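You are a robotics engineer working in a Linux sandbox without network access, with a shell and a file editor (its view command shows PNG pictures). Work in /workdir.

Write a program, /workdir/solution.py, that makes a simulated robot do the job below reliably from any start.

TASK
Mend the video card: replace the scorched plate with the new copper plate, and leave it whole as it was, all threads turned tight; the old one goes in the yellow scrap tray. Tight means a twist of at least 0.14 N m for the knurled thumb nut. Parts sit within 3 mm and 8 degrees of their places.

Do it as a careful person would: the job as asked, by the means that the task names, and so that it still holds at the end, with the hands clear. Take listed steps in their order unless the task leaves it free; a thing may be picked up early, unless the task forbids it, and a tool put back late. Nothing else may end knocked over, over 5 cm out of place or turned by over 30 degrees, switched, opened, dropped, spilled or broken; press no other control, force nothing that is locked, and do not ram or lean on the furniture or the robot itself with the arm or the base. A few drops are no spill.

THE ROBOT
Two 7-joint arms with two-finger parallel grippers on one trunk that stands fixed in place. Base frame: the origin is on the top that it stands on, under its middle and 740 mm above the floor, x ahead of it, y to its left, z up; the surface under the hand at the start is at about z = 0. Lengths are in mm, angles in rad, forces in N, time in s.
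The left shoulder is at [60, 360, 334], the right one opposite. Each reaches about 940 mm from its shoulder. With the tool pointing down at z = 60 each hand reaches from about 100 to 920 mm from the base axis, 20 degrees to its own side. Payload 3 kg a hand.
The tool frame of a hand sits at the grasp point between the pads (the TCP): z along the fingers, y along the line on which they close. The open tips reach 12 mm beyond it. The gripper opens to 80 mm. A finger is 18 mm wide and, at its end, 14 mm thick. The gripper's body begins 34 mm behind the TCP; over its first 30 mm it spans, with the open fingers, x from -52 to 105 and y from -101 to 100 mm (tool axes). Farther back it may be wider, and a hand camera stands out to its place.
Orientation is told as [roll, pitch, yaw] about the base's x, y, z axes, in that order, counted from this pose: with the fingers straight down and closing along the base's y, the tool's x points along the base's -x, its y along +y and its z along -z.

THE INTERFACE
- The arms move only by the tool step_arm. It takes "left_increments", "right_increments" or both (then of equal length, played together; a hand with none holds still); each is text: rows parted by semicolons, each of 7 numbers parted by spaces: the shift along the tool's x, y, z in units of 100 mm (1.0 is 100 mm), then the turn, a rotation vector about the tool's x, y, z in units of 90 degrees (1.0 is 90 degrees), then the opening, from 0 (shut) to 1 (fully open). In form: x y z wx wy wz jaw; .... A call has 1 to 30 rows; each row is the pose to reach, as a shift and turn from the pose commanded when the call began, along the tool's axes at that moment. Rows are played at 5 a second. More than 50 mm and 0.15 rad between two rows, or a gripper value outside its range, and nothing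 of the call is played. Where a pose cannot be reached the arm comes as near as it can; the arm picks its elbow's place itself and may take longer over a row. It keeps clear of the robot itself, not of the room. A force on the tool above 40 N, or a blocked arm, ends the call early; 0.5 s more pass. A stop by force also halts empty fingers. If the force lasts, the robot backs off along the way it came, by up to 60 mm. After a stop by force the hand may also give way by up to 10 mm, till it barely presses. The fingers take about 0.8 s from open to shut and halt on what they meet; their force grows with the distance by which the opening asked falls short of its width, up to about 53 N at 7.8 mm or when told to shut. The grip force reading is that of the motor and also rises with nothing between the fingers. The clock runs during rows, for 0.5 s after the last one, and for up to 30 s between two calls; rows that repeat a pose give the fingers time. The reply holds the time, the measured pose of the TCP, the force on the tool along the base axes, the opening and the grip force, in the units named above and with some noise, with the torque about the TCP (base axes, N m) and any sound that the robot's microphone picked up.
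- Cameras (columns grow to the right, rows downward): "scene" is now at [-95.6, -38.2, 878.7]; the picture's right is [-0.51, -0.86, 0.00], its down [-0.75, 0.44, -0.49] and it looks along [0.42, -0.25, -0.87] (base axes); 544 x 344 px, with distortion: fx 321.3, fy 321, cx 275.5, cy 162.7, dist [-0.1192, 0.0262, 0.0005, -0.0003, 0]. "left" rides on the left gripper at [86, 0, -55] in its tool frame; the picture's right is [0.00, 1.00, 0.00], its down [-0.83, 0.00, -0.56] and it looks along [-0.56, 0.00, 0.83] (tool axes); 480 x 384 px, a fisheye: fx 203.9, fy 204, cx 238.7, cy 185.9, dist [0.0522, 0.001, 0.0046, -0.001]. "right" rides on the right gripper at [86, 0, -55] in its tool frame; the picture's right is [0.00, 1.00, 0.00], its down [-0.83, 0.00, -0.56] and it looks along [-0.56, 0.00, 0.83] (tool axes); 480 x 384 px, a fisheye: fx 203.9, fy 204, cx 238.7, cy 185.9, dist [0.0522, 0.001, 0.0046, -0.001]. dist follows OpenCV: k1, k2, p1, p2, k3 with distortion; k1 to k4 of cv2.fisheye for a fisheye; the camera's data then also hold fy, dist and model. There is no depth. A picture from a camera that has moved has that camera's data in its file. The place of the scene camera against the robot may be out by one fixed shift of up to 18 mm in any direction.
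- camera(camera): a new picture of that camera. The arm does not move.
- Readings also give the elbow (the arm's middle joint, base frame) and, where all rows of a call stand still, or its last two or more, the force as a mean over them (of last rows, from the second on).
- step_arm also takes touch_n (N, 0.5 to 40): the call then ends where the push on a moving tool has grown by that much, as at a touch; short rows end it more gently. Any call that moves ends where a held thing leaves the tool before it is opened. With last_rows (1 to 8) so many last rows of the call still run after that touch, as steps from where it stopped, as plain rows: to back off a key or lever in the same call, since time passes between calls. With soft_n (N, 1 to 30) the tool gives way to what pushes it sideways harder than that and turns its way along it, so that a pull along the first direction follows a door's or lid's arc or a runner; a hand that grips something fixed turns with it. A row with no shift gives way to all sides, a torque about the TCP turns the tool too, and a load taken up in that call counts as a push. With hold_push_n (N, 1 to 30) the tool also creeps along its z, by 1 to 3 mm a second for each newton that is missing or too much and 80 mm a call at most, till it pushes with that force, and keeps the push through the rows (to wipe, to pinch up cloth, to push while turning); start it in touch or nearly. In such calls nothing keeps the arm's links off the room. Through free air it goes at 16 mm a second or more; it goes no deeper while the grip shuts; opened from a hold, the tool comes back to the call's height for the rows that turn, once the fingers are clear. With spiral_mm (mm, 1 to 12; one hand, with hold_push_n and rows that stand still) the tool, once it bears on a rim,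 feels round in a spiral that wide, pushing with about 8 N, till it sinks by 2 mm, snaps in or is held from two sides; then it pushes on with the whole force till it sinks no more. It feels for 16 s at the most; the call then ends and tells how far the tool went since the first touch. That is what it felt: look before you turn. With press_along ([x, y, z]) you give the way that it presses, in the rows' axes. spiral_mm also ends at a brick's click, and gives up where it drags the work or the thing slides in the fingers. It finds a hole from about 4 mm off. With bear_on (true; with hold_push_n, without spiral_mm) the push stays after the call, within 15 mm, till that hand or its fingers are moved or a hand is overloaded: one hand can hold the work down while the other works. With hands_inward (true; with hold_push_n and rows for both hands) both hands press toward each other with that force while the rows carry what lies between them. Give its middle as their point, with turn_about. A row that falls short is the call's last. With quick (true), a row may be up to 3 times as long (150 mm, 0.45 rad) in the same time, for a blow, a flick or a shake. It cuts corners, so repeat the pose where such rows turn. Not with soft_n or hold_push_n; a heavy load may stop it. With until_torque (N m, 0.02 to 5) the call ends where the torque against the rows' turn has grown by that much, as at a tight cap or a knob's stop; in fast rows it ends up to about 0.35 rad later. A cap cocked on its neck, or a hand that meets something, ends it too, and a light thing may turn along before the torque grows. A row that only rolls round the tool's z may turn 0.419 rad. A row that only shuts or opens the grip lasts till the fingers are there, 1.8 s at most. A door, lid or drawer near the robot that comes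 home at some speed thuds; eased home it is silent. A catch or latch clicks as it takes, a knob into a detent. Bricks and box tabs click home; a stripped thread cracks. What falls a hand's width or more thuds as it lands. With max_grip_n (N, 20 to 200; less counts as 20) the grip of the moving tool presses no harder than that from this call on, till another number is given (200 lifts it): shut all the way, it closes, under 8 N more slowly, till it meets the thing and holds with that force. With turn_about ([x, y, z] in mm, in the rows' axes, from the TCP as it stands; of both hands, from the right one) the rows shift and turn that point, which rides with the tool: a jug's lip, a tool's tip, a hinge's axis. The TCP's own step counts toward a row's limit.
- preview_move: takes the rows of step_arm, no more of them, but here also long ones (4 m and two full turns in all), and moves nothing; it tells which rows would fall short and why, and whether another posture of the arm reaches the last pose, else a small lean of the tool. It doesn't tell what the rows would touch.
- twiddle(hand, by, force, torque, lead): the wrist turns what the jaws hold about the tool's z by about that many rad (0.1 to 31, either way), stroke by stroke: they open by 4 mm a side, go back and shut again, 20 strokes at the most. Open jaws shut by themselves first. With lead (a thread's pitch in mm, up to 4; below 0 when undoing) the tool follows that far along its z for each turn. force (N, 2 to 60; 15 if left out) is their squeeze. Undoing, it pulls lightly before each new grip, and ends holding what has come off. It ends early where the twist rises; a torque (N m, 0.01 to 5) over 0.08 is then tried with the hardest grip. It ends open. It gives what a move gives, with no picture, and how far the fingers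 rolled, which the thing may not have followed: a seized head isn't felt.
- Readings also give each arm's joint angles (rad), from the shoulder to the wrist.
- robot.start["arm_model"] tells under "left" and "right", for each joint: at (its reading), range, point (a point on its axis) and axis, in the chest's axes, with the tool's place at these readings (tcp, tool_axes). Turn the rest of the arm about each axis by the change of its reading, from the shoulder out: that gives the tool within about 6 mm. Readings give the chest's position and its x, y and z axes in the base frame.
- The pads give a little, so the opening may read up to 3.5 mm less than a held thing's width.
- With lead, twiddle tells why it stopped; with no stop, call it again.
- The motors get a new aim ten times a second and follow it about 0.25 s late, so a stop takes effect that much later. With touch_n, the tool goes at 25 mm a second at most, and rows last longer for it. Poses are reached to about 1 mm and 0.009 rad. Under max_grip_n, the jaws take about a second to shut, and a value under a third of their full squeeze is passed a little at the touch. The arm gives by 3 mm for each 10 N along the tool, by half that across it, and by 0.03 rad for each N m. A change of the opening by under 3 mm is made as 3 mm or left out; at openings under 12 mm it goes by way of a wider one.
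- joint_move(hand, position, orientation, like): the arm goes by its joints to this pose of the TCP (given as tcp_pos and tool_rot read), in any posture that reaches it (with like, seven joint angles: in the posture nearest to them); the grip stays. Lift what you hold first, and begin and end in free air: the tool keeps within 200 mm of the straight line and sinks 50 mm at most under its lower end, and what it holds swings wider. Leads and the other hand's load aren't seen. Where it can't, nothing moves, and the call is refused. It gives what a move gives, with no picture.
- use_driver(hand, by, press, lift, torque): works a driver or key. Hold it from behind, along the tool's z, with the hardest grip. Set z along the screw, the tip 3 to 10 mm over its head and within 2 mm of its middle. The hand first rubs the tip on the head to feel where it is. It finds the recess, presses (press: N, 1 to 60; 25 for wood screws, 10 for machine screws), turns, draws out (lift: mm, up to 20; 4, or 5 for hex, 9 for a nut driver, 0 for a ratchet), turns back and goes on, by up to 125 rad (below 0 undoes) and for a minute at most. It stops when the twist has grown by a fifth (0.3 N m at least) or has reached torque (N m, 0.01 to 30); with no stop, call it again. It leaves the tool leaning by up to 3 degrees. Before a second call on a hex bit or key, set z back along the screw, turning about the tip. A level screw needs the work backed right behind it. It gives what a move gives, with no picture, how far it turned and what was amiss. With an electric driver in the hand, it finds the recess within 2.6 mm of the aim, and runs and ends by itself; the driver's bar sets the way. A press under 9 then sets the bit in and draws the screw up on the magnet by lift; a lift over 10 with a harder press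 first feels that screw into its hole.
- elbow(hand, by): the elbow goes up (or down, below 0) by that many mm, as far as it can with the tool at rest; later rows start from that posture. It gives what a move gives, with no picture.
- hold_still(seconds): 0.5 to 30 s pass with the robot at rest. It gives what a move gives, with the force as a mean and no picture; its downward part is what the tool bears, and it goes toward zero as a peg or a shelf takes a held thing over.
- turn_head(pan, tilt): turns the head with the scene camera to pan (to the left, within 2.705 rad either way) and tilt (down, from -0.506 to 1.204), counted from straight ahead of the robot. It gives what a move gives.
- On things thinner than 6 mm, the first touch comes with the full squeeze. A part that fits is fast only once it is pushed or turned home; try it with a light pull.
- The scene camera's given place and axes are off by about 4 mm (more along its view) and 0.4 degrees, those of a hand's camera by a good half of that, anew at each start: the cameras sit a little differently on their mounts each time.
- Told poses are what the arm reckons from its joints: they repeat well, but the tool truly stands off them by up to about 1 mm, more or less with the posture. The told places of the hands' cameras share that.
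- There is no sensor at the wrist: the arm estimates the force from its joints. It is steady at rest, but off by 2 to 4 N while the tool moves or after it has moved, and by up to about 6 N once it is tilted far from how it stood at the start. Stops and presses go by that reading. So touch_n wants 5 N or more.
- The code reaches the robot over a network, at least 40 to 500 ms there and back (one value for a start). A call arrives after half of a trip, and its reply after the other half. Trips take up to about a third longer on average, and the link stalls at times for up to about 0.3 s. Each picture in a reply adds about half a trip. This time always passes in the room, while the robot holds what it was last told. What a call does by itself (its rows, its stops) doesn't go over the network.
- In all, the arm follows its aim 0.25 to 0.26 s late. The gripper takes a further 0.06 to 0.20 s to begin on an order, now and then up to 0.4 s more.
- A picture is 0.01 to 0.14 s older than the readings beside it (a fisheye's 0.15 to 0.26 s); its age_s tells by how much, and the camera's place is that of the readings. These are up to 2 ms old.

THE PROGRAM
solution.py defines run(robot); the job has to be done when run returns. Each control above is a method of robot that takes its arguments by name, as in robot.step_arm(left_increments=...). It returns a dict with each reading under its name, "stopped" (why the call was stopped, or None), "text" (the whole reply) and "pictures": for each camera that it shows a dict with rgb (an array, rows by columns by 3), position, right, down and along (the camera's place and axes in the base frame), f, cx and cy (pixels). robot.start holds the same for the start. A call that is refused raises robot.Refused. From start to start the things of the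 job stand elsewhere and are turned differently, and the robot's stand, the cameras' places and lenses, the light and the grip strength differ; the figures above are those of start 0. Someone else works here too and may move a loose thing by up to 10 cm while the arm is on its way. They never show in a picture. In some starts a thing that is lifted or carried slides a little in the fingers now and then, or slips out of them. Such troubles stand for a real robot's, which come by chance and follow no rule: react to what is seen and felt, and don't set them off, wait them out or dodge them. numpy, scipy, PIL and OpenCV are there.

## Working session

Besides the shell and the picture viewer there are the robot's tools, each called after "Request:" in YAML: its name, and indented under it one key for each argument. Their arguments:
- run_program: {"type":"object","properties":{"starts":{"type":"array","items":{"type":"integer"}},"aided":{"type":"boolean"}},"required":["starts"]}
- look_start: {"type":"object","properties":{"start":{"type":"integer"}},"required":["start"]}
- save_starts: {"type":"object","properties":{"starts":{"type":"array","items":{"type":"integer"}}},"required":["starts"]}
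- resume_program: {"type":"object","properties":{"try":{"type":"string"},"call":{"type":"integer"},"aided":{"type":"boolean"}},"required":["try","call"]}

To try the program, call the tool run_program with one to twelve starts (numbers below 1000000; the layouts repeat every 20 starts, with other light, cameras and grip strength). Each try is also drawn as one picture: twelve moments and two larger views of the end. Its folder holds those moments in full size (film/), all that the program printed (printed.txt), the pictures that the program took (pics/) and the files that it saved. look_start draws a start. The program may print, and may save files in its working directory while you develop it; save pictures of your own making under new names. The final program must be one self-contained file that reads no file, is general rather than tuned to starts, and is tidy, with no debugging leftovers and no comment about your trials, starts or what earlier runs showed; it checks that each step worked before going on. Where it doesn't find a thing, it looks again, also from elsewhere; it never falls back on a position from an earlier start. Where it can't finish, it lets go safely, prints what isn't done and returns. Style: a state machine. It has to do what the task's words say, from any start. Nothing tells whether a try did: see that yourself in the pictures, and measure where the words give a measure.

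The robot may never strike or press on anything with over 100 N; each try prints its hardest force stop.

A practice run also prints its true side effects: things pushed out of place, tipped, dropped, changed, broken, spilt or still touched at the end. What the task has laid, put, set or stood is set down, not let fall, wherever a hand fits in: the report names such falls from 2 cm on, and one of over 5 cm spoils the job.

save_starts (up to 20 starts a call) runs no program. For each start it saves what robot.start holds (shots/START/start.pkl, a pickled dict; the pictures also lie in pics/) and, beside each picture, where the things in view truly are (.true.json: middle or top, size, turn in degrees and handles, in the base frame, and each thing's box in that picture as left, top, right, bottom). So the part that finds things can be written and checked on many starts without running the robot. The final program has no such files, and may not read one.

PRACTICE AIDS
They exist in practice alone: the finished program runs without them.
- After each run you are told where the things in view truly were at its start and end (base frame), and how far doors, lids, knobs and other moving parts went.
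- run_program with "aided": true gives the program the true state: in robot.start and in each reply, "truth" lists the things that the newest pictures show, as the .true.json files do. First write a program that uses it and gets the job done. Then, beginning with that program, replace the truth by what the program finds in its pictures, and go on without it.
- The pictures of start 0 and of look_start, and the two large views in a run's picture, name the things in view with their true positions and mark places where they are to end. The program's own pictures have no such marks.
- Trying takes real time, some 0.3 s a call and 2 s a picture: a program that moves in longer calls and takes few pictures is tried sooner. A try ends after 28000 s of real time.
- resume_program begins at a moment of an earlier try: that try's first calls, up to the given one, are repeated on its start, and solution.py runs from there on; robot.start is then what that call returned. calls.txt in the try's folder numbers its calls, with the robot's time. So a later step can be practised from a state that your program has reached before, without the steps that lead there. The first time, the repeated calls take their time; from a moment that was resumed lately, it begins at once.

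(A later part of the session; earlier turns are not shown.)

```bash
cd /workdir; cat src/30_planner.py; cat dev/tail.py dev/rl.py dev/t21.py dev/tr.sh dev/ed.py dev/build.sh; ls dev
```

```text
# ----------------------------------------------------------------------------- keeping clear

BASE_KEEP_OUT = 94.0
MAST_BAR = Box(level(-16, 0, 104), (178, 54, 18))
BASE_FEET = [Box(level(10, y, 80), (210, 190, 80)) for y in (-360, 360)]
NEAR_BALLS, FAR_BALLS, MOVING_BALLS, HAND_BALLS = BALL_LINK <= 2, BALL_LINK >= 4, BALL_LINK >= 2, BALL_LINK == 7
SELF_PAIRS = (BALL_LINK[NEAR_BALLS, None] < 2) | (BALL_LINK[FAR_BALLS] > 4)
SELF_GAPS = BALL_RADIUS[NEAR_BALLS, None] + BALL_RADIUS[FAR_BALLS] + np.where(BALL_LINK[FAR_BALLS] == 5, 11, 19)
UNSEEN_HEIGHT = 285.0
WORK_RADIUS = 470.0
TRAVEL_HEIGHT = 115.0
TRAVEL_TILT = 0.75
AMPLE_SLACK = 16.0
WRIST_ROOM = 206.0
JOINT_WEIGHTS = np.array([1, 1, 1, 1, 0.7, 0.7, 0.25])


def distances(a, b):
    square = (a * a).sum(-1)[..., :, None] + (b * b).sum(-1)[..., None, :] - 2 * a @ np.swapaxes(b, -1, -2)
    return np.sqrt(np.maximum(square, 0))


def mast_distance(points):
    x, y, z = np.moveaxis(points, -1, 0)
    radius = np.hypot(x, y)
    foot = np.hypot(np.maximum(radius - 50, 0), np.maximum(z - 48, 0))
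    neck = np.hypot(np.maximum(radius - 40, 0), np.maximum(z - 120, 0))
    pole = np.hypot(x + 0.22 * np.maximum(z - 100, 0), y) - 28
    return np.minimum(np.minimum(foot, neck), np.minimum(pole, MAST_BAR.distance(points)))


def raised(hand, tool, rise):
    """A tool's pose lifted straight up. It leans where the wrist would come too near the shoulder."""
    top = shifted(tool, z=rise)
    out = (carry(top, (0, 0, -TOOL_LENGTH)) - shoulder(hand)) * (1, 1, 0)
    lean = min(min(rise, top[2, 3] - 70) / 100, (WRIST_ROOM - norm(out)) / TOOL_LENGTH)
    return pose(top[:3, 3], max(lean, 0.0) * np.cross((0, 0, 1), out) / norm(out)) @ level(*-top[:3, 3]) @ top


def way_up(hand, tool):
    """Poses from a tool's up to the height of travel."""
    rise = max(TRAVEL_HEIGHT - tool[2, 3], 35)
    return [raised(hand, tool, rise * share) for share in (0, 0.5, 1)]


class Room:
    """What the arms keep clear of: the robot itself, the table and the things seen on it.

    Away from the place of work, and everywhere until that has been seen, they stay high.
    """

    def __init__(self):
        self.work = None
        self.tall = []
        self.low = {}
        self.joints = {}
        self.load = np.zeros((0, 3))
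        self.passed = {hand: np.zeros((0, 7)) for hand in SIDE}

    def tall_slack(self, balls, radius):
        """By how many mm balls are clear of the robot's fixed parts and the tall things, beyond the margins."""
        parts = [mast_distance(balls) - 7]
        for side in SIDE:
            column = norm(balls[..., :2] - shoulder(side)[:2], axis=-1) - BASE_KEEP_OUT
            parts.append(np.maximum(column, balls[..., 2] - 190))
        parts += [foot.distance(balls) - 20 for foot in BASE_FEET]
        parts += [solid.distance(balls) - 8 for solid in self.tall]
        return (np.minimum.reduce(parts) - radius).min(-1)

    def fixed_slack(self, balls, radius):
        """The same for all that doesn't move."""
        underside = balls[..., 2] - radius
        seen = -1000.0 if self.work is None else WORK_RADIUS - norm(balls[..., :2] - self.work, axis=-1) - radius
        parts = [np.maximum(underside - UNSEEN_HEIGHT, seen), 4 * (underside - 12)]
        parts += [5 * (solid.distance(balls) - radius) for solid in self.low.values()]
        return np.minimum(np.minimum.reduce(parts).min(-1), self.tall_slack(balls, radius))

    def hand_slack(self, tools):
        return self.fixed_slack(carry_each(tools, BALL_CENTRE[HAND_BALLS]), BALL_RADIUS[HAND_BALLS])

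    def slack(self, hand, joints, travelling=False):
        """By how many mm postures are clear of everything, beyond the margins."""
        joints = np.asarray(joints, float)
        balls, held, down = arm_shape(hand, np.nan_to_num(joints), np.vstack([(0, 0, 0), self.load]))
        moving, radius = balls[..., MOVING_BALLS, :], BALL_RADIUS[MOVING_BALLS]
        own = distances(balls[..., NEAR_BALLS, :], balls[..., FAR_BALLS, :]) - SELF_GAPS
        partner = arm_shape(other(hand), self.joints[other(hand)])[0]
        ends = np.sort(200 * np.minimum(joints - JOINT_LOW, JOINT_HIGH - joints) - 8, -1)
        parts = [
            ends[..., 0] if travelling else np.maximum(ends[..., 0], np.minimum(ends[..., 1] - 10, 3)),
            100 * (joints[..., 3] - 0.5),
            own[..., SELF_PAIRS].min(-1),
            ((distances(moving, partner) - BALL_RADIUS).min(-1) - radius - 25).min(-1),
            self.fixed_slack(moving, radius),
        ]
        if travelling:
            tcp = held[..., 0, :]
            parts += [self.fixed_slack(held, np.r_[20.0, np.zeros(len(self.load))]), 3 * (tcp[..., 2] - TRAVEL_HEIGHT + 12)]
            parts += [300 * (down - math.cos(TRAVEL_TILT))] + [solid.distance(tcp) - 55 for solid in self.tall]
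        return np.where(np.isnan(joints).any(-1), -1000.0, np.minimum.reduce(parts))

    def slack_along(self, hand, postures, tools):
        return self.slack(hand, follow(hand, postures, tools)).min(-1)

    def starts_for(self, hand, tools, most=24):
        """Postures at the first of close tool poses that can follow the rest, with their least slack."""
        postures = postures_at(hand, tools[0])
        postures = postures[np.abs(postures[:, 2]) < 2.3]
        slack = self.slack(hand, postures, travelling=True)
        postures, slack = postures[slack > 0], slack[slack > 0]
        keep = np.unique(np.linspace(0, len(postures) - 1, min(most, len(postures))).astype(int))
        postures, slack = postures[keep], slack[keep]
        if len(postures) and len(tools) > 1:
            slack = np.minimum(slack, self.slack_along(hand, postures, tools[1:]))
        return postures[slack > 0], slack[slack > 0]

    def plans(self, hand, options, wanted, from_here=False):
        """The best of the (cost, path, detail) options, which come cheapest first, as (posture, path, detail)."""
        joints, found, effort = self.joints[hand], [], 0
        least = -4.0 if from_here else 0.0
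        for cost, path, detail in options:
            better = sum(merit > AMPLE_SLACK - cost - 3 for _, merit, *_ in found)
            if better >= wanted or effort > (25 if better else 60 if found else 120):
                break
            tools = densify(path, 30, 0.3)
            if self.hand_slack(tools or path).min() <= least:
                continue
            effort += 1
            if from_here:
                postures, slack = joints[None], self.slack_along(hand, [joints], tools)
            else:
                postures, slack = self.starts_for(hand, path[:1] + tools)
            if len(slack) and slack.max() > least:
                merit = np.minimum(slack, AMPLE_SLACK) + 0.02 * np.minimum(slack, 60) - cost
                score = merit - 1.5 * np.abs(postures - joints) @ JOINT_WEIGHTS
                found.append((score.max(), merit.max(), postures[score.argmax()], path, detail))
        return [item[2:] for item in sorted(found, key=lambda item: -item[0])]

    def can_stand(self, hand, tool):
        return self.hand_slack([tool])[0] > 0 and (self.slack(hand, postures_at(hand, tool, 0.08)) > 0).any()

    def can_reach(self, hand, path):
        """Whether the arm can follow a path that begins at the height of travel."""
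        return self.hand_slack(path).min() > 0 and len(self.starts_for(hand, path[:1] + densify(path, 30, 0.3))[0]) > 0

    def free_between(self, hand, a, b):
        span = np.abs(b - a).max()
        share = np.linspace(0, 1, 3 + int(span / 0.04))
        slack = self.slack(hand, a + share[:, None] * (b - a), travelling=True)
        near_ends = np.minimum(min(slack[0] - 2, 0) + 40 * span * share,
                               min(slack[-1] - 2, 0) + 40 * span * (1 - share))
        return (slack >= np.minimum(near_ends, 15)).all()

    def waypoints(self, hand, start, goal, seed):
        """Free postures round two ends and between them, the more and the farther out the higher the seed."""
        chance = np.random.default_rng(seed)
        ends = [tool_pose(hand, start), tool_pose(hand, goal)]
        lifted = [follow(hand, [end], [shifted(tool, z=30 * i) for i in range(1, 9)])[0]
                  for end, tool in zip((start, goal), ends)]
        groups = [(4, column[1::2]) for column in lifted]
        for end in (start, goal):
            groups += [(12, end + chance.normal(0, spread, (150, 7))) for spread in (0.1, 0.25)]
        between = []
        for share in chance.random(80 + 80 * seed):
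            position = ends[0][:3, 3] + share * (ends[1] - ends[0])[:3, 3] + chance.normal(0, 140 + 40 * seed, 3)
            position[2] = max(position[2], TRAVEL_HEIGHT + 50 * chance.random())
            tool = pose(position, chance.normal(0, (0.25, 0.25, 0))) @ level(0, 0, 0, 7 * chance.random()) @ FINGERS_DOWN
            between.append(postures_at(hand, tool, 0.1))
        between = chance.permutation(np.concatenate(between))[:1200 + 1200 * seed]
        between[:, 6] = start[6] + chance.uniform(-0.2, 1.2, len(between)) * (goal - start)[6]
        between[:, 6] += chance.normal(0, 0.4 + 0.3 * seed, len(between))
        groups.append((220 + 120 * seed, between))
        return np.concatenate([group[self.slack(hand, group, travelling=True) > 16][:count] for count, group in groups])

    def route(self, hand, start, goal, seed=0):
        """Postures that lead from one to another by straight joint moves, or None."""
        if seed == 0 and self.free_between(hand, start, goal):
            return [goal]
        passed = self.passed[hand][-60:]
        passed = passed[self.slack(hand, passed, travelling=True) > 16]
        nodes = np.vstack([start, goal, passed, self.waypoints(hand, start, goal, seed)])
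        length = norm((nodes[:, None] - nodes) * JOINT_WEIGHTS, axis=-1)
        cost = length + 0.3 * length ** 2 + 0.3
        cost[0, 1] = 0
        free = set()
        for _ in range(600):
            before = dijkstra(cost, indices=0, return_predecessors=True)[1]
            if before[1] < 0:
                return None
            chain = [1]
            while chain[0] != 0:
                chain.insert(0, before[chain[0]])
            edges = [edge for edge in zip(chain, chain[1:]) if edge not in free]
            for i, j in edges:
                if self.free_between(hand, nodes[i], nodes[j]):
                    free.add((i, j))
                else:
                    cost[i, j] = cost[j, i] = 0
            if free.issuperset(edges):
                self.passed[hand] = np.unique(np.vstack([passed, nodes[chain]]), axis=0)
                return list(nodes[chain[1:]])
        return None

    def height_under(self, points, margin):
        """The top of the highest low thing near each point."""
        tops = [np.where(solid.ground_distance(points) < margin, solid.top, 0.0) for solid in self.low.values()]
        return np.maximum.reduce(tops + [np.zeros(points.shape[:-1])])

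    def skim(self, path, underside):
        """A path's poses, each set as low as lets points of the tool's frame pass over the things on the table."""
        tools = path[:1] + densify(path, 20, 0.2)
        points = carry_each(tools, underside)
        lifts = (np.maximum(self.height_under(points, 30) + 11, 38) - points[..., 2]).max(-1)
        heights = np.array([tool[2, 3] for tool in tools]) + lifts
        steps = np.arange(len(tools))
        heights = (heights - 15 * np.abs(steps[:, None] - steps)).max(-1)
        return [at_height(tool, z) for tool, z in zip(tools, heights)]




# ---- development tracing
import pickle, time, traceback
np.set_printoptions(linewidth=220, suppress=True, precision=2)
FITS, LOG, TR = [], [], open('trace.txt', 'w')
def rep(m): return np.r_[m[:3, 3], np.degrees(turn_of(m))].round(2)
def trace(*a): print(*a, file=TR, flush=True)
class Spy:
    def __init__(self, robot):
        self.r, self.start, self.Refused, self.n, self.clock, self.truth = robot, robot.start, robot.Refused, 0, 0, {}
        self.cpu = time.process_time()
    def __getattr__(self, name):
        f = getattr(self.r, name)
        def call(**k):
            self.n += 1
            t_before = self.clock + time.process_time() - self.cpu
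            try: r = f(**k)
            except self.Refused as e:
                trace('   #%d' % self.n, name, 'REFUSED', np.array(k.get('like', [])), np.array(k.get('position', [])), str(e)[:200]); raise
            self.clock = r.get('clock', self.clock); self.cpu = time.process_time()
            T = r.get('truth') or []
            T = [t for t in (T if isinstance(T, list) else T['things']) if 'centre' in t]
            if name == 'camera':
                arm = JOB.arms.get(k['camera'])
                LOG.append(dict(n=self.n, cam=k['camera'], pic=r['pictures'][k['camera']], truth=T, state=STATE[0], tool=arm and arm.tool.copy(), width=arm and arm.width, shift=arm and arm.lens_shift.copy(), white=arm and np.median(arm.whites, 0)))
                trace('   #%d picture %d' % (self.n, len(LOG) - 1), '; '.join('%s %s y%s t%s' % (t['name'].split()[0] if 'plate' in t['name'] else t['name'].split()[-1], t['centre'], t['yaw'], t['tilt']) for t in T if any(w in t['name'] for w in WATCH[0])))
            elif name == 'preview_move':
                if 'short' in r['text']: trace('   #%d preview' % self.n, r['text'][:230])
            else:
                h = k.get('hand') or ('left' if 'left_increments' in k else 'right')
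                opt = {a: b for a, b in k.items() if 'incr' not in a and a not in ('hand', 'position', 'orientation', 'like', 'press_along')}
                rows = k.get(h + '_increments', '').count(';') + 1
                extra = ' | '.join(l for l in r['text'].split('\n') if not l.startswith(('left', 'right', 'chest', 'head', 'clock')))[:260]
                trace('   #%d t%.0f %s %s' % (self.n, self.clock, h[0], 'rows%d' % rows if name == 'step_arm' else name), opt or '', r[h + '_tcp_pos'], r[h + '_tool_rot'], 'F', r[h + '_force'], 'Mz', r[h + '_moment'][2], 'w', r[h + '_grip_width'], (r[h + '_joint angles'], 'dev %.2f' % np.abs(np.array(k['like']) - r[h + '_joint angles']).max()) if name == 'joint_move' else '', extra)
            return r
        return call
STATE, WATCH = [''], [()]
def wrap_method(cls, name, before=None, after=None):
    f = getattr(cls, name)
    def g(self, *a, **k):
        if before: before(self, *a, **k)
        t0 = time.process_time()
        r = f(self, *a, **k)
        if after: after(self, r, time.process_time() - t0, *a, **k)
        return r
    setattr(cls, name, g)
for _s in State:
    if hasattr(Job, _s.name.lower()):
        def _b(self, _s=_s):
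            STATE[0] = _s.name; trace('==', _s.name, self.part and self.part.name, self.arm.hand, 't%.0f' % self.robot.clock)
            if _s.name == 'RECOVER': return
            WATCH[0] = ('nut',) if 'NUT' in _s.name else ('shroud', 'sink', 'fan') if 'COOLER' in _s.name else ('scorched', 'tray') if 'OLD' in _s.name else ('copper',) if 'NEW' in _s.name else ()
        wrap_method(Job, _s.name.lower(), _b)
KINDS = {id(v): k for k, v in globals().items() if isinstance(v, Kind)}
wrap_method(Kind, 'fit', after=lambda s, r, t, views, place, *a, **k: (trace('  fit', KINDS[id(s)], len(views), rep(r[0]), 'q%.2f' % r[1], 'moved', rep(inv(place) @ r[0])), FITS.append((KINDS[id(s)], len(LOG), len(views), place, a, r))))
wrap_method(Room, 'plans', after=lambda s, r, t, *a, **k: trace('  plans', len(r), '%.1fs' % t, *([r[0][0], 'slack %.1f' % s.slack_along(a[0], [r[0][0]], r[0][1][:1] + densify(r[0][1], 30, 0.3))[0]] if r else [])))
wrap_method(Handling, 'slide', after=lambda s, r, t: trace('  slide %.2f' % r, rep(s.held)))
wrap_method(Handling, 'insert', after=lambda s, r, t, target, *a: trace('  insert', r, 'over %.2f' % s.height_over(target), rep(inv(target) @ s.arm.tool @ s.held)))
wrap_method(Job, 'calibrate', after=lambda s, r, t, *a: trace('  calibrated', r is not None and rep(r), s.arm.lens_shift * [1, 1, 1, 1000, 1000, 1000]))
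wrap_method(Job, 'ease', after=lambda s, r, t, h: trace('  ease', h, round(r, 1), '%.1fs' % t))
_leaf = find_leaflet
def find_leaflet(views, card):
    r = _leaf(views, card); trace('  leaflet', None if r is None else rep(r @ level(0, 96.5))); return r
_print = print
def print(*a, **k):
    _print(*a, **k)
    if 'file' not in k: _print('PRINT', *a, file=TR, flush=True)
def run(robot):
    global JOB
    spy = Spy(robot); JOB = Job(spy)
    try: JOB.run()
    except Exception:
        trace(traceback.format_exc()); _print(traceback.format_exc()[-600:])
    finally:
        pickle.dump(LOG, open('log.pkl', 'wb')); pickle.dump(FITS, open('fits.pkl', 'wb')); _print('end t%.0f calls %d' % (spy.clock, spy.n))
MOST_TROUBLES_IN_A_STEP = 3
exec(open('/workdir/dev/vlib.py').read())
def views(run):
    out=[]; W={}
    for l in pickle.load(open(f'/workdir/runs/{run}/log.pkl','rb')):
        if l['cam']!='scene' and l['tool'][2,3]>250: W.setdefault(l['cam'],[]).append(white_of(l['pic']))
        v=View(l['pic'],np.zeros(6) if l['shift'] is None else l['shift'],l['tool'],l['width'] or 80,l['white'] if l.get('white') is not None else np.median(W.get(l['cam'],[np.ones(3)]),0)); v.raw=l['pic']['rgb']; v.truth=l['truth']; v.state=l['state']; v.n=l['n']; out.append(v)
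    return out
def tagged(v,i,sc=1):
    im=cv2.resize(v.raw[:,:,::-1],None,fx=sc,fy=sc,interpolation=cv2.INTER_CUBIC); cv2.putText(im,'%d %s'%(i,v.state),(5,20),0,0.6,(0,255,255),1); return im
if __name__=='__main__' and len(sys.argv)>2 and sys.argv[0].endswith('rl.py'):
    V=views(sys.argv[1]); idx=eval(sys.argv[2]); sc=float(sys.argv[3]) if len(sys.argv)>3 else 1
    sheet([tagged(V[i],i,sc) for i in idx],int(sys.argv[4]) if len(sys.argv)>4 else 4)
exec(open('/workdir/dev/rl.py').read())
shift=[l for l in pickle.load(open('/workdir/runs/018_start0/log.pkl','rb')) if l['cam']=='right'][-1]['shift']
V=views('021_start0'); rng=np.random.default_rng(0); ims=[]
for i in range(8,17):
    v=V[i]; v.correct(shift); t=[t for t in v.truth if 'sink' in t['name']][0]
    place=level(*t['centre'],math.radians(t['yaw']))@level(0,0,18)
    for spread,sd in ((LYING_FLAT,(2,2,0,0,0,0.02)),(ANY_POSE,(2,2,3,0.02,0.02,0.02))):
        out=[]
        for k in range(4):
            d=rng.normal(0,sd); p,q=SINK.fit([v],place@pose(d[:3],d[3:]),spread,6); out.append(np.r_[rep(inv(place)@p),q])
        print(i,np.median(out,0),'range',np.ptp(out,0))
    if i in (8,9,13): ims.append(draw(v,SINK,p,1.5))
sheet(ims,3)
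#!/bin/bash
# tr.sh RUN [from] [to] : compact trace
sed 's/F \[[^]]*\] Mz [^ ]* w [^ ]* *(\[/([/; s/stops so far[^|]*//' /workdir/runs/$1/trace.txt | cut -c1-${W:-230} | sed -n "${2:-1},${3:-9999}p"
def sub(path, old, new):
    path='/workdir/'+path; s=open(path).read()
    assert s.count(old)==1, (path, s.count(old), old)
    open(path,'w').write(s.replace(old,new))
def between(path, start, end, new):
    path='/workdir/'+path; s=open(path).read()
    assert s.count(start)==1, (path, s.count(start), start)
    a=s.index(start); b=s.index(end,a+1) if end else len(s)
    open(path,'w').write(s[:a]+new+s[b:])
K,P,A,V,T,H,J=('src/'+n+'.py' for n in ('20_kinematics','30_planner','40_arm','50_vision','55_things','60_handling','70_job'))
#!/bin/bash
# build.sh dev|final [extra files]
cd /workdir; mode=$1; shift
if [ $mode = final ]; then cat src/*.py > solution.py; else cat src/*.py dev/tail.py "$@" > solution.py; fi
python3 -m py_compile solution.py && wc -l solution.py
all.sh
base.py
build.sh
c1.py
dry.py
ed.py
ex1.py
ex2.py
ex3.py
ex4.py
ex5.py
ex6.py
exlib.py
f1.py
kin.py
kin_fit.py
l1.py
l2.py
lib.py
low.py
mont.py
mv.py
only_survey.py
ortho.py
rl.py
t1.py
t10.py
t11.py
t12.py
t13.py
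t14.py
t15.py
t16.py
t17.py
t2.py
t20.py
t21.py
t2lib.py
t3.py
t4.py
t5.py
t6.py
t7.py
t8.py
t9.py
tail.py
top.py
tr.sh
v1.py
v2.py
v3.py
vlib.py
why.py
x7.py
x8.py
x9.py
x_guard.py
x_hops.py
x_sink.py
x_sink2.py
x_sink3.py
xlib.py
```

```bash
cd /workdir; cat runs/022_start5/printed.txt; grep -n "^==\|PRINT" runs/022_start5/trace.txt | head -40; W=220 dev/tr.sh 022_start5 | grep -n "" | sed -n '/== UNDO_NUT/,$p' | head -150 | tail -110
```

```text
Trouble at "take the thumb nuts off": the first nut does not come away.
Trouble at "take the thumb nuts off": the first nut does not come away.
Trouble at "take the thumb nuts off": the first nut does not come away.
Trouble at "take the thumb nuts off": the first nut does not come away.
Not done: take the thumb nuts off; take the shroud and the heat sink off; put the scorched plate in the tray; fit the copper plate; put the heat sink and the shroud back; put the thumb nuts back; turn the thumb nuts tight; check the card.
end t418 calls 206
1:== SURVEY None right t0
47:== UNDO_NUT first nut left t57
79:== PARK_NUT first nut left t151
96:PRINT Trouble at "take the thumb nuts off": the first nut does not come away.
97:== RECOVER first nut left t175
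125:== UNDO_NUT first nut left t197
139:== PARK_NUT first nut left t228
153:PRINT Trouble at "take the thumb nuts off": the first nut does not come away.
154:== RECOVER first nut left t247
181:== UNDO_NUT first nut left t268
195:== PARK_NUT first nut left t297
209:PRINT Trouble at "take the thumb nuts off": the first nut does not come away.
210:== RECOVER first nut left t317
238:== UNDO_NUT first nut left t341
252:== PARK_NUT first nut left t371
267:PRINT Trouble at "take the thumb nuts off": the first nut does not come away.
277:PRINT Not done: take the thumb nuts off; take the shroud and the heat sink off; put the scorched plate in the tray; fit the copper plate; put the heat sink and the shroud back; put the thumb nuts back; turn the thumb nuts tight; check the card.
87:  fit NUT 1 [194.38 -15.57  80.38   0.    -0.   -89.76] q0.94 moved [-0.54 -0.5   0.    0.    0.   -0.  ]
88:   #73 t162 l rows1  [194.5, -16.4, 102.4] [0.0, 0.0, 1.576] F [-0.5, -3.3, -1.2] Mz 0.15 w 38.5  
89:   #74 t165 l rows9 {'touch_n': 7} [194.4, -15.8, 72.4] [0.0, 0.0, 1.576] F [-0.4, -1.4, 1.0] Mz 0.12 w 38.5  
90:   #75 t167 l rows3  [195.2, -15.9, 72.7] [0.0, 0.0, 1.576] F [0.2, -1.4, -0.1] Mz 0.0 w 38.5  
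91:   #76 t168 l rows3 {'max_grip_n': 200} [194.8, -16.0, 72.7] [0.0, 0.002, 1.575] F [-1.2, -1.9, 0.1] Mz -0.03 w 19.8  
92:   #77 t170 l rows6 {'touch_n': 14} [194.8, -15.9, 72.7] [0.0, 0.002, 1.576] F [-0.2, -1.4, -0.1] Mz -0.03 w 19.8  stopped in row 2 (left hand): the force on the tool changed by as much as was asked; the commanded pose n
93:   #78 t171 l rows1 {'touch_n': 5.0} [194.8, -15.9, 72.7] [0.0, 0.0, 1.576] F [0.2, -1.3, -0.1] Mz -0.03 w 19.6  stopped in row 1 (left hand): the force on the tool changed by as much as was asked; the commanded pose now
94:   #79 t173 l rows3  [194.8, -15.9, 72.6] [0.0, 0.0, 1.576] F [0.4, -1.2, 0.0] Mz -0.01 w 37.6  
95:   #80 t175 l rows6  [195.0, -16.2, 114.7] [0.0, 0.0, 1.576] F [-0.1, -2.8, -3.3] Mz -0.14 w 37.6  
96:PRINT Trouble at "take the thumb nuts off": the first nut does not come away.
97:== RECOVER first nut left t175
98:   #81 t177 l rows3  [195.0, -16.2, 114.6] [0.0, 0.0, 1.576] F [0.0, -3.0, -3.4] Mz -0.15 w 48.8  
99:  plans 3 0.0s [-0.74  0.38  1.88  2.69 -0.6   0.67 -3.05] slack 61.5
100:   #82 t178 l joint_move  [190.3, -16.1, 137.0] [0.015, -0.007, 1.575] ([-0.501, 0.316, 1.627, 2.695, -0.6, 0.562, -3.051], 'dev 0.00') 
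101:   #83 t180 l joint_move  [194.9, -15.8, 169.6] [-0.002, 0.003, 1.574] ([-0.714, 0.415, 1.845, 2.686, -0.665, 0.682, -3.007], 'dev 0.06') 
102:   #85 t182 l rows3  [194.6, -16.0, 169.7] [0.0, 0.003, 1.574] F [-0.9, -4.4, -0.5] Mz -0.27 w 79.7  
103:   #86 picture 11 nut [195.0, 156.0, 64.0] y-90.0 t0; nut [195.0, -16.0, 68.0] y9.0 t0
104:   #87 t186 l joint_move  [194.7, -15.8, 169.3] [0.005, 0.005, 2.927] ([-0.742, 0.384, 1.878, 2.693, -0.625, 0.66, -1.684], 'dev 0.04') 
105:   #88 t187 l rows3  [194.8, -15.7, 169.3] [0.005, 0.005, 2.923] F [0.5, -5.0, 0.4] Mz -0.04 w 79.7  
106:   #89 picture 12 nut [195.0, 156.0, 64.0] y-90.0 t0; nut [195.0, -16.0, 68.0] y9.0 t0
107:   #90 t191 l joint_move  [194.8, -15.8, 169.7] [0.003, -0.002, -2.011] ([-0.698, 0.433, 1.831, 2.683, -0.688, 0.696, -0.291], 'dev 0.02') 
108:   #91 t192 l rows3  [194.9, -15.8, 169.7] [0.003, -0.002, -2.011] F [0.7, -3.3, -1.3] Mz 0.04 w 79.7  
109:   #92 picture 13 nut [195.0, 156.0, 64.0] y-90.0 t0; nut [195.0, -16.0, 68.0] y9.0 t0
110:   #93 t196 l joint_move  [195.2, -15.9, 169.4] [0.004, -0.003, -0.656] ([-0.703, 0.421, 1.838, 2.683, -0.672, 0.691, 1.051], 'dev 0.01') 
111:   #94 t197 l rows3  [195.1, -16.0, 169.5] [0.002, -0.004, -0.658] F [-0.7, -3.0, -1.3] Mz 0.01 w 79.7  
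112:   #95 picture 14 nut [195.0, 156.0, 64.0] y-90.0 t0; nut [195.0, -16.0, 68.0] y9.0 t0
113:  fit NUT 4 [194.29 -15.95  80.57  -0.04  -0.14   0.  ] q0.98 moved [ 0.49 -0.94  0.57 -0.04 -0.14  0.  ]
114:  fit NUT 4 [ 92.14 -39.36  83.01  -2.92  10.59   0.  ] q0.22 moved [ 2.34 -2.35  3.01 -2.92 10.59  0.  ]
115:  fit NUT 4 [ 80.47 -43.82  86.84 -17.99  -3.2    0.  ] q0.25 moved [  0.67   1.2    6.84 -17.99  -3.2    0.  ]
116:  fit NUT 4 [194.29 -15.95  80.57  -0.02  -0.15   0.  ] q0.98 moved [-11.51   1.07   0.57  -0.02  -0.15   0.  ]
117:  fit NUT 4 [ 38.1  -11.55  -5.91  -8.62 -31.25  -0.  ] q0.40 moved [-15.7   -2.53 -29.91  -8.62 -31.25  -0.  ]
118:  fit NUT 4 [ 39.04   7.45  -3.91   9.07 -26.17   0.  ] q0.31 moved [-14.76   0.47 -27.91   9.07 -26.17   0.  ]
119:  fit NUT 4 [ 120.23 -144.29   -1.72   -7.11  -23.29   -0.55] q0.24 moved [ -5.57  -1.27 -25.72  -7.11 -23.29  -0.55]
120:  fit NUT 4 [163.01 -15.99  23.52  -3.7  -14.02   0.  ] q0.24 moved [ -4.79  -0.97  -0.48  -3.7  -14.02   0.  ]
121:  fit NUT 4 [194.29 -15.95  80.57  -0.02  -0.14   0.  ] q0.98 moved [ 0.49  1.07  4.57 -0.02 -0.14  0.  ]
122:  fit NUT 4 [197.75 -18.63  73.25  -3.78  -3.07  -0.  ] q0.33 moved [-8.05 -1.61 -2.75 -3.78 -3.07 -0.  ]
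123:  fit NUT 4 [121.45 -89.58  72.62 -12.12 -14.68  -0.  ] q0.20 moved [ -4.35  -2.57  -3.38 -12.12 -14.68  -0.  ]
124:  fit NUT 4 [ 92.34 -36.33  83.27  -8.61  10.06  -0.  ] q0.23 moved [ 4.54  0.69  7.27 -8.61 10.06 -0.  ]
125:== UNDO_NUT first nut left t197
126:  plans 6 1.4s [-0.34  0.44  1.41  2.67 -0.88  0.58 -3.13] slack 21.8
127:   #96 t204 l joint_move  [195.1, -18.1, 153.0] [0.005, -0.005, -2.098] ([-0.576, 0.442, 1.689, 2.676, -0.759, 0.661, -0.333], 'dev 0.02') 
128:   #97 t207 l joint_move  [195.1, -17.9, 134.4] [0.002, 0.002, 2.751] ([-0.456, 0.454, 1.55, 2.669, -0.833, 0.634, -1.719], 'dev 0.02') 
129:   #98 t210 l joint_move  [194.1, -16.1, 114.8] [-0.002, 0.002, 1.307] ([-0.34, 0.466, 1.412, 2.663, -0.909, 0.597, -3.108], 'dev 0.03') 
130:   #100 t212 l rows3  [194.1, -16.1, 114.9] [-0.002, 0.002, 1.309] F [1.5, -1.6, 0.7] Mz -0.01 w 37.4  
131:   #101 picture 15 nut [195.0, 156.0, 64.0] y-90.0 t0; nut [195.0, -16.0, 68.0] y9.0 t0
132:  fit NUT 1 [194.52 -15.68  80.57   0.    -0.   -90.  ] q1.00 moved [-0.27  0.23 -0.    0.   -0.   -0.  ]
133:   #102 t214 l rows1  [194.3, -16.1, 103.0] [-0.002, 0.002, 1.311] F [-1.0, -4.9, 0.0] Mz 0.11 w 37.4  
134:   #103 t217 l rows9 {'touch_n': 7} [193.9, -15.7, 72.5] [-0.002, 0.002, 1.309] F [-0.1, -3.3, -1.1] Mz 0.16 w 37.4  
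135:   #104 t220 l rows12 {'max_grip_n': 45} [196.4, -18.5, 73.1] [-0.002, -0.003, -1.052] F [5.2, -8.4, -0.8] Mz -0.15 w 18.5  
136:   #105 t222 l rows6 {'touch_n': 12} [195.6, -18.2, 78.2] [0.002, -0.005, -1.051] F [1.5, -8.1, -3.8] Mz -0.12 w 18.5  
137:   #106 t224 l rows1  [195.8, -17.5, 74.0] [0.003, -0.005, -1.051] F [2.8, -7.0, 0.8] Mz -0.04 w 18.5  
138:   #107 t228 l rows12  [194.5, -15.9, 73.8] [-0.002, 0.003, 1.3] F [2.0, -3.2, -0.1] Mz 0.02 w 31.5  
139:== PARK_NUT first nut left t228
140:   #108 t229 l rows2  [194.1, -15.7, 115.0] [-0.001, 0.004, 1.309] F [0.2, -3.4, 0.2] Mz -0.04 w 31.5  
141:  plans 6 1.2s [-0.33  0.42  1.41  2.67 -0.85  0.57 -3.41] slack 21.6
142:   #109 t232 l joint_move  [194.0, -15.6, 114.7] [0.0, 0.003, 1.042] ([-0.337, 0.45, 1.408, 2.669, -0.89, 0.583, -3.389], 'dev 0.04') 
143:   #111 t234 l rows3  [194.1, -15.6, 114.7] [0.0, 0.004, 1.046] F [0.8, -3.7, -1.7] Mz -0.09 w 37.4  
144:   #112 picture 16 nut [195.0, 156.0, 64.0] y-90.0 t0; nut [195.0, -16.0, 68.0] y7.0 t0
145:  fit NUT 1 [194.41 -15.91  81.    -0.     0.   -90.  ] q1.00 moved [-0.04  0.12  0.   -0.    0.    0.  ]
146:   #113 t236 l rows1  [194.3, -15.8, 103.0] [0.0, 0.004, 1.046] F [0.6, -4.2, -1.8] Mz 0.17 w 37.4  
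147:   #114 t238 l rows9 {'touch_n': 7} [194.5, -15.6, 72.8] [0.0, 0.004, 1.046] F [-1.7, -2.6, 1.0] Mz 0.17 w 37.4  
148:   #115 t240 l rows3 {'max_grip_n': 200} [195.0, -15.8, 72.9] [-0.002, 0.004, 1.046] F [1.4, -3.4, 1.1] Mz 0.18 w 19.8  
149:   #116 t242 l rows5 {'touch_n': 14} [194.6, -15.8, 73.0] [0.0, 0.004, 1.046] F [0.1, -3.8, 2.2] Mz 0.17 w 19.6  stopped in row 2 (left hand): the force on the tool changed by as much as was asked; the commanded pose now
150:   #117 t243 l rows1 {'touch_n': 5.0} [194.6, -15.9, 72.9] [0.0, 0.004, 1.046] F [-0.1, -3.8, 2.2] Mz 0.17 w 19.6  stopped in row 1 (left hand): the force on the tool changed by as much as was asked; the commanded pose n
151:   #118 t245 l rows3  [194.6, -15.9, 72.8] [0.0, 0.004, 1.046] F [-0.1, -3.6, 2.3] Mz 0.15 w 37.6  
152:   #119 t247 l rows6  [194.6, -15.7, 114.7] [0.0, 0.004, 1.046] F [-2.0, -5.8, -1.4] Mz -0.21 w 37.6  
153:PRINT Trouble at "take the thumb nuts off": the first nut does not come away.
154:== RECOVER first nut left t247
155:   #120 t248 l rows3  [194.6, -15.7, 114.7] [0.0, 0.004, 1.046] F [-2.0, -5.7, -1.5] Mz -0.2 w 48.8  
156:  plans 3 0.0s [-0.6   0.63  1.72  2.65 -0.91  0.84 -3.37] slack 48.0
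157:   #121 t250 l joint_move  [194.0, -16.5, 169.9] [0.0, 0.001, 1.047] ([-0.588, 0.667, 1.714, 2.649, -0.937, 0.86, -3.346], 'dev 0.03') 
158:   #123 t252 l rows3  [194.0, -16.5, 169.7] [0.0, 0.0, 1.047] F [-2.0, -3.5, 0.8] Mz -0.29 w 79.7  
159:   #124 picture 17 nut [195.0, 156.0, 64.0] y-90.0 t0; nut [195.0, -16.0, 68.0] y6.0 t0
160:   #125 t256 l joint_move  [194.1, -16.6, 169.6] [-0.001, -0.001, 2.396] ([-0.588, 0.649, 1.717, 2.649, -0.92, 0.85, -2.007], 'dev 0.02') 
161:   #126 t258 l rows3  [194.1, -16.6, 169.6] [-0.001, -0.001, 2.395] F [-0.6, -2.9, -0.6] Mz -0.09 w 79.7  
162:   #127 picture 18 nut [195.0, 156.0, 64.0] y-90.0 t0; nut [195.0, -16.0, 68.0] y6.0 t0
163:   #128 t261 l joint_move  [194.0, -16.4, 169.4] [-0.002, -0.002, -2.538] ([-0.588, 0.654, 1.716, 2.649, -0.927, 0.853, -0.656], 'dev 0.01') 
164:   #129 t263 l rows3  [194.0, -16.4, 169.4] [-0.002, -0.002, -2.541] F [-0.1, -2.9, 0.8] Mz -0.08 w 79.7  
165:   #130 picture 19 nut [195.0, 156.0, 64.0] y-90.0 t0; nut [195.0, -16.0, 68.0] y6.0 t0
166:   #131 t266 l joint_move  [193.9, -16.4, 169.2] [0.002, -0.003, -1.187] ([-0.592, 0.646, 1.717, 2.653, -0.925, 0.845, 0.696], 'dev 0.02') 
167:   #132 t268 l rows3  [194.0, -16.4, 169.2] [0.002, -0.003, -1.188] F [-0.1, -2.5, 0.1] Mz 0.02 w 79.7  
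168:   #133 picture 20 nut [195.0, 156.0, 64.0] y-90.0 t0; nut [195.0, -16.0, 68.0] y6.0 t0
169:  fit NUT 4 [ 122.48 -164.75    8.52  -18.44   18.53    0.  ] q0.21 moved [-10.87 -13.43 -15.48 -18.44  18.53   0.  ]
170:  fit NUT 4 [ 120.43 -132.68    9.11   -4.74   20.04   -0.  ] q0.32 moved [ -2.93   4.64 -14.89  -4.74  20.04  -0.  ]
171:  fit NUT 4 [116.46 -81.14   8.7  -19.17  16.95   0.16] q0.38 moved [ -2.9    0.19 -15.3  -19.17  16.95   0.16]
172:  fit NUT 4 [39.05  1.7   1.93  7.7   0.36 -0.  ] q0.19 moved [-12.31  -4.98 -22.07   7.7    0.36  -0.  ]
173:  fit NUT 4 [193.97 -16.14  80.64  -0.13  -0.32   0.  ] q1.00 moved [ 0.62 -0.82 -0.36 -0.13 -0.32  0.  ]
174:  fit NUT 4 [ 161.57 -147.82  102.18   10.39   12.06   -0.  ] q0.45 moved [18.22  9.5  21.18 10.39 12.06 -0.  ]
175:  fit NUT 4 [ 150.11 -159.28   83.29   -3.61    1.53   -0.05] q0.34 moved [-7.24  0.04  2.29 -3.61  1.53 -0.05]
176:  fit NUT 4 [ 175.27 -154.81   94.97   29.63   -0.41   -0.  ] q0.54 moved [ 5.92  4.51 13.97 29.63 -0.41 -0.  ]
177:  fit NUT 4 [193.98 -16.14  80.64  -0.15  -0.33   0.  ] q0.99 moved [ 0.62 -0.81  4.64 -0.15 -0.33  0.  ]
178:  fit NUT 4 [ 175.28 -154.78   94.99   29.6    -0.45   -0.  ] q0.54 moved [ 9.92  8.54 18.99 29.6  -0.45 -0.  ]
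179:  fit NUT 4 [ 137.1  -130.43   71.31  -27.95   11.8    -0.  ] q0.24 moved [ -0.26  -1.11  -4.69 -27.95  11.8   -0.  ]
180:  fit NUT 4 [193.97 -16.14  80.64  -0.14  -0.35   0.  ] q0.99 moved [ 0.62 11.19  4.64 -0.14 -0.35  0.  ]
181:== UNDO_NUT first nut left t268
182:  plans 6 1.4s [-0.37  0.63  1.43  2.64 -1.07  0.72 -3.01] slack 21.5
183:   #134 t274 l joint_move  [193.8, -17.4, 151.1] [-0.002, 0.0, -2.449] ([-0.517, 0.639, 1.623, 2.648, -0.967, 0.808, -0.541], 'dev 0.01') 
184:   #135 t277 l joint_move  [193.7, -17.4, 132.4] [0.0, 0.002, 2.573] ([-0.443, 0.635, 1.527, 2.644, -1.026, 0.768, -1.768], 'dev 0.01') 
185:   #136 t280 l joint_move  [193.7, -16.7, 114.7] [0.004, 0.002, 1.311] ([-0.374, 0.634, 1.433, 2.639, -1.072, 0.728, -3.005], 'dev 0.01') 
186:   #138 t282 l rows3  [193.8, -16.7, 114.7] [0.003, 0.0, 1.313] F [-2.0, -2.8, 0.3] Mz 0.17 w 38.5  
187:   #139 picture 21 nut [195.0, 156.0, 64.0] y-90.0 t0; nut [195.0, -16.0, 68.0] y6.0 t0
188:  fit NUT 1 [193.96 -15.9   80.64   0.     0.   -90.  ] q1.00 moved [-0.24 -0.01  0.    0.    0.   -0.  ]
189:   #140 t284 l rows1  [194.0, -16.0, 102.2] [0.003, 0.0, 1.313] F [0.1, -3.4, 0.4] Mz 0.13 w 38.5  
190:   #141 t286 l rows9 {'touch_n': 7} [193.9, -16.5, 72.2] [0.003, 0.002, 1.313] F [0.9, -3.2, -0.3] Mz 0.22 w 38.5  
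191:   #142 t290 l rows12 {'max_grip_n': 45} [194.4, -16.0, 72.7] [-0.002, 0.0, -1.042] F [2.1, 1.3, -0.6] Mz 0.01 w 18.5  
192:   #143 t292 l rows6 {'touch_n': 12} [194.2, -15.8, 77.5] [-0.003, 0.0, -1.047] F [-0.2, -2.2, -0.2] Mz -0.09 w 18.5  
193:   #144 t293 l rows1  [194.3, -15.7, 73.2] [-0.002, 0.0, -1.047] F [0.3, -2.1, 0.1] Mz 0.16 w 18.5  
194:   #145 t297 l rows12  [193.9, -16.0, 72.8] [0.0, 0.002, 1.3] F [0.6, -2.8, -0.1] Mz -0.12 w 32.6  
195:== PARK_NUT first nut left t297
196:   #146 t298 l rows2  [194.4, -15.5, 114.4] [0.0, 0.002, 1.309] F [-1.1, -1.3, 0.5] Mz -0.09 w 32.6  
```

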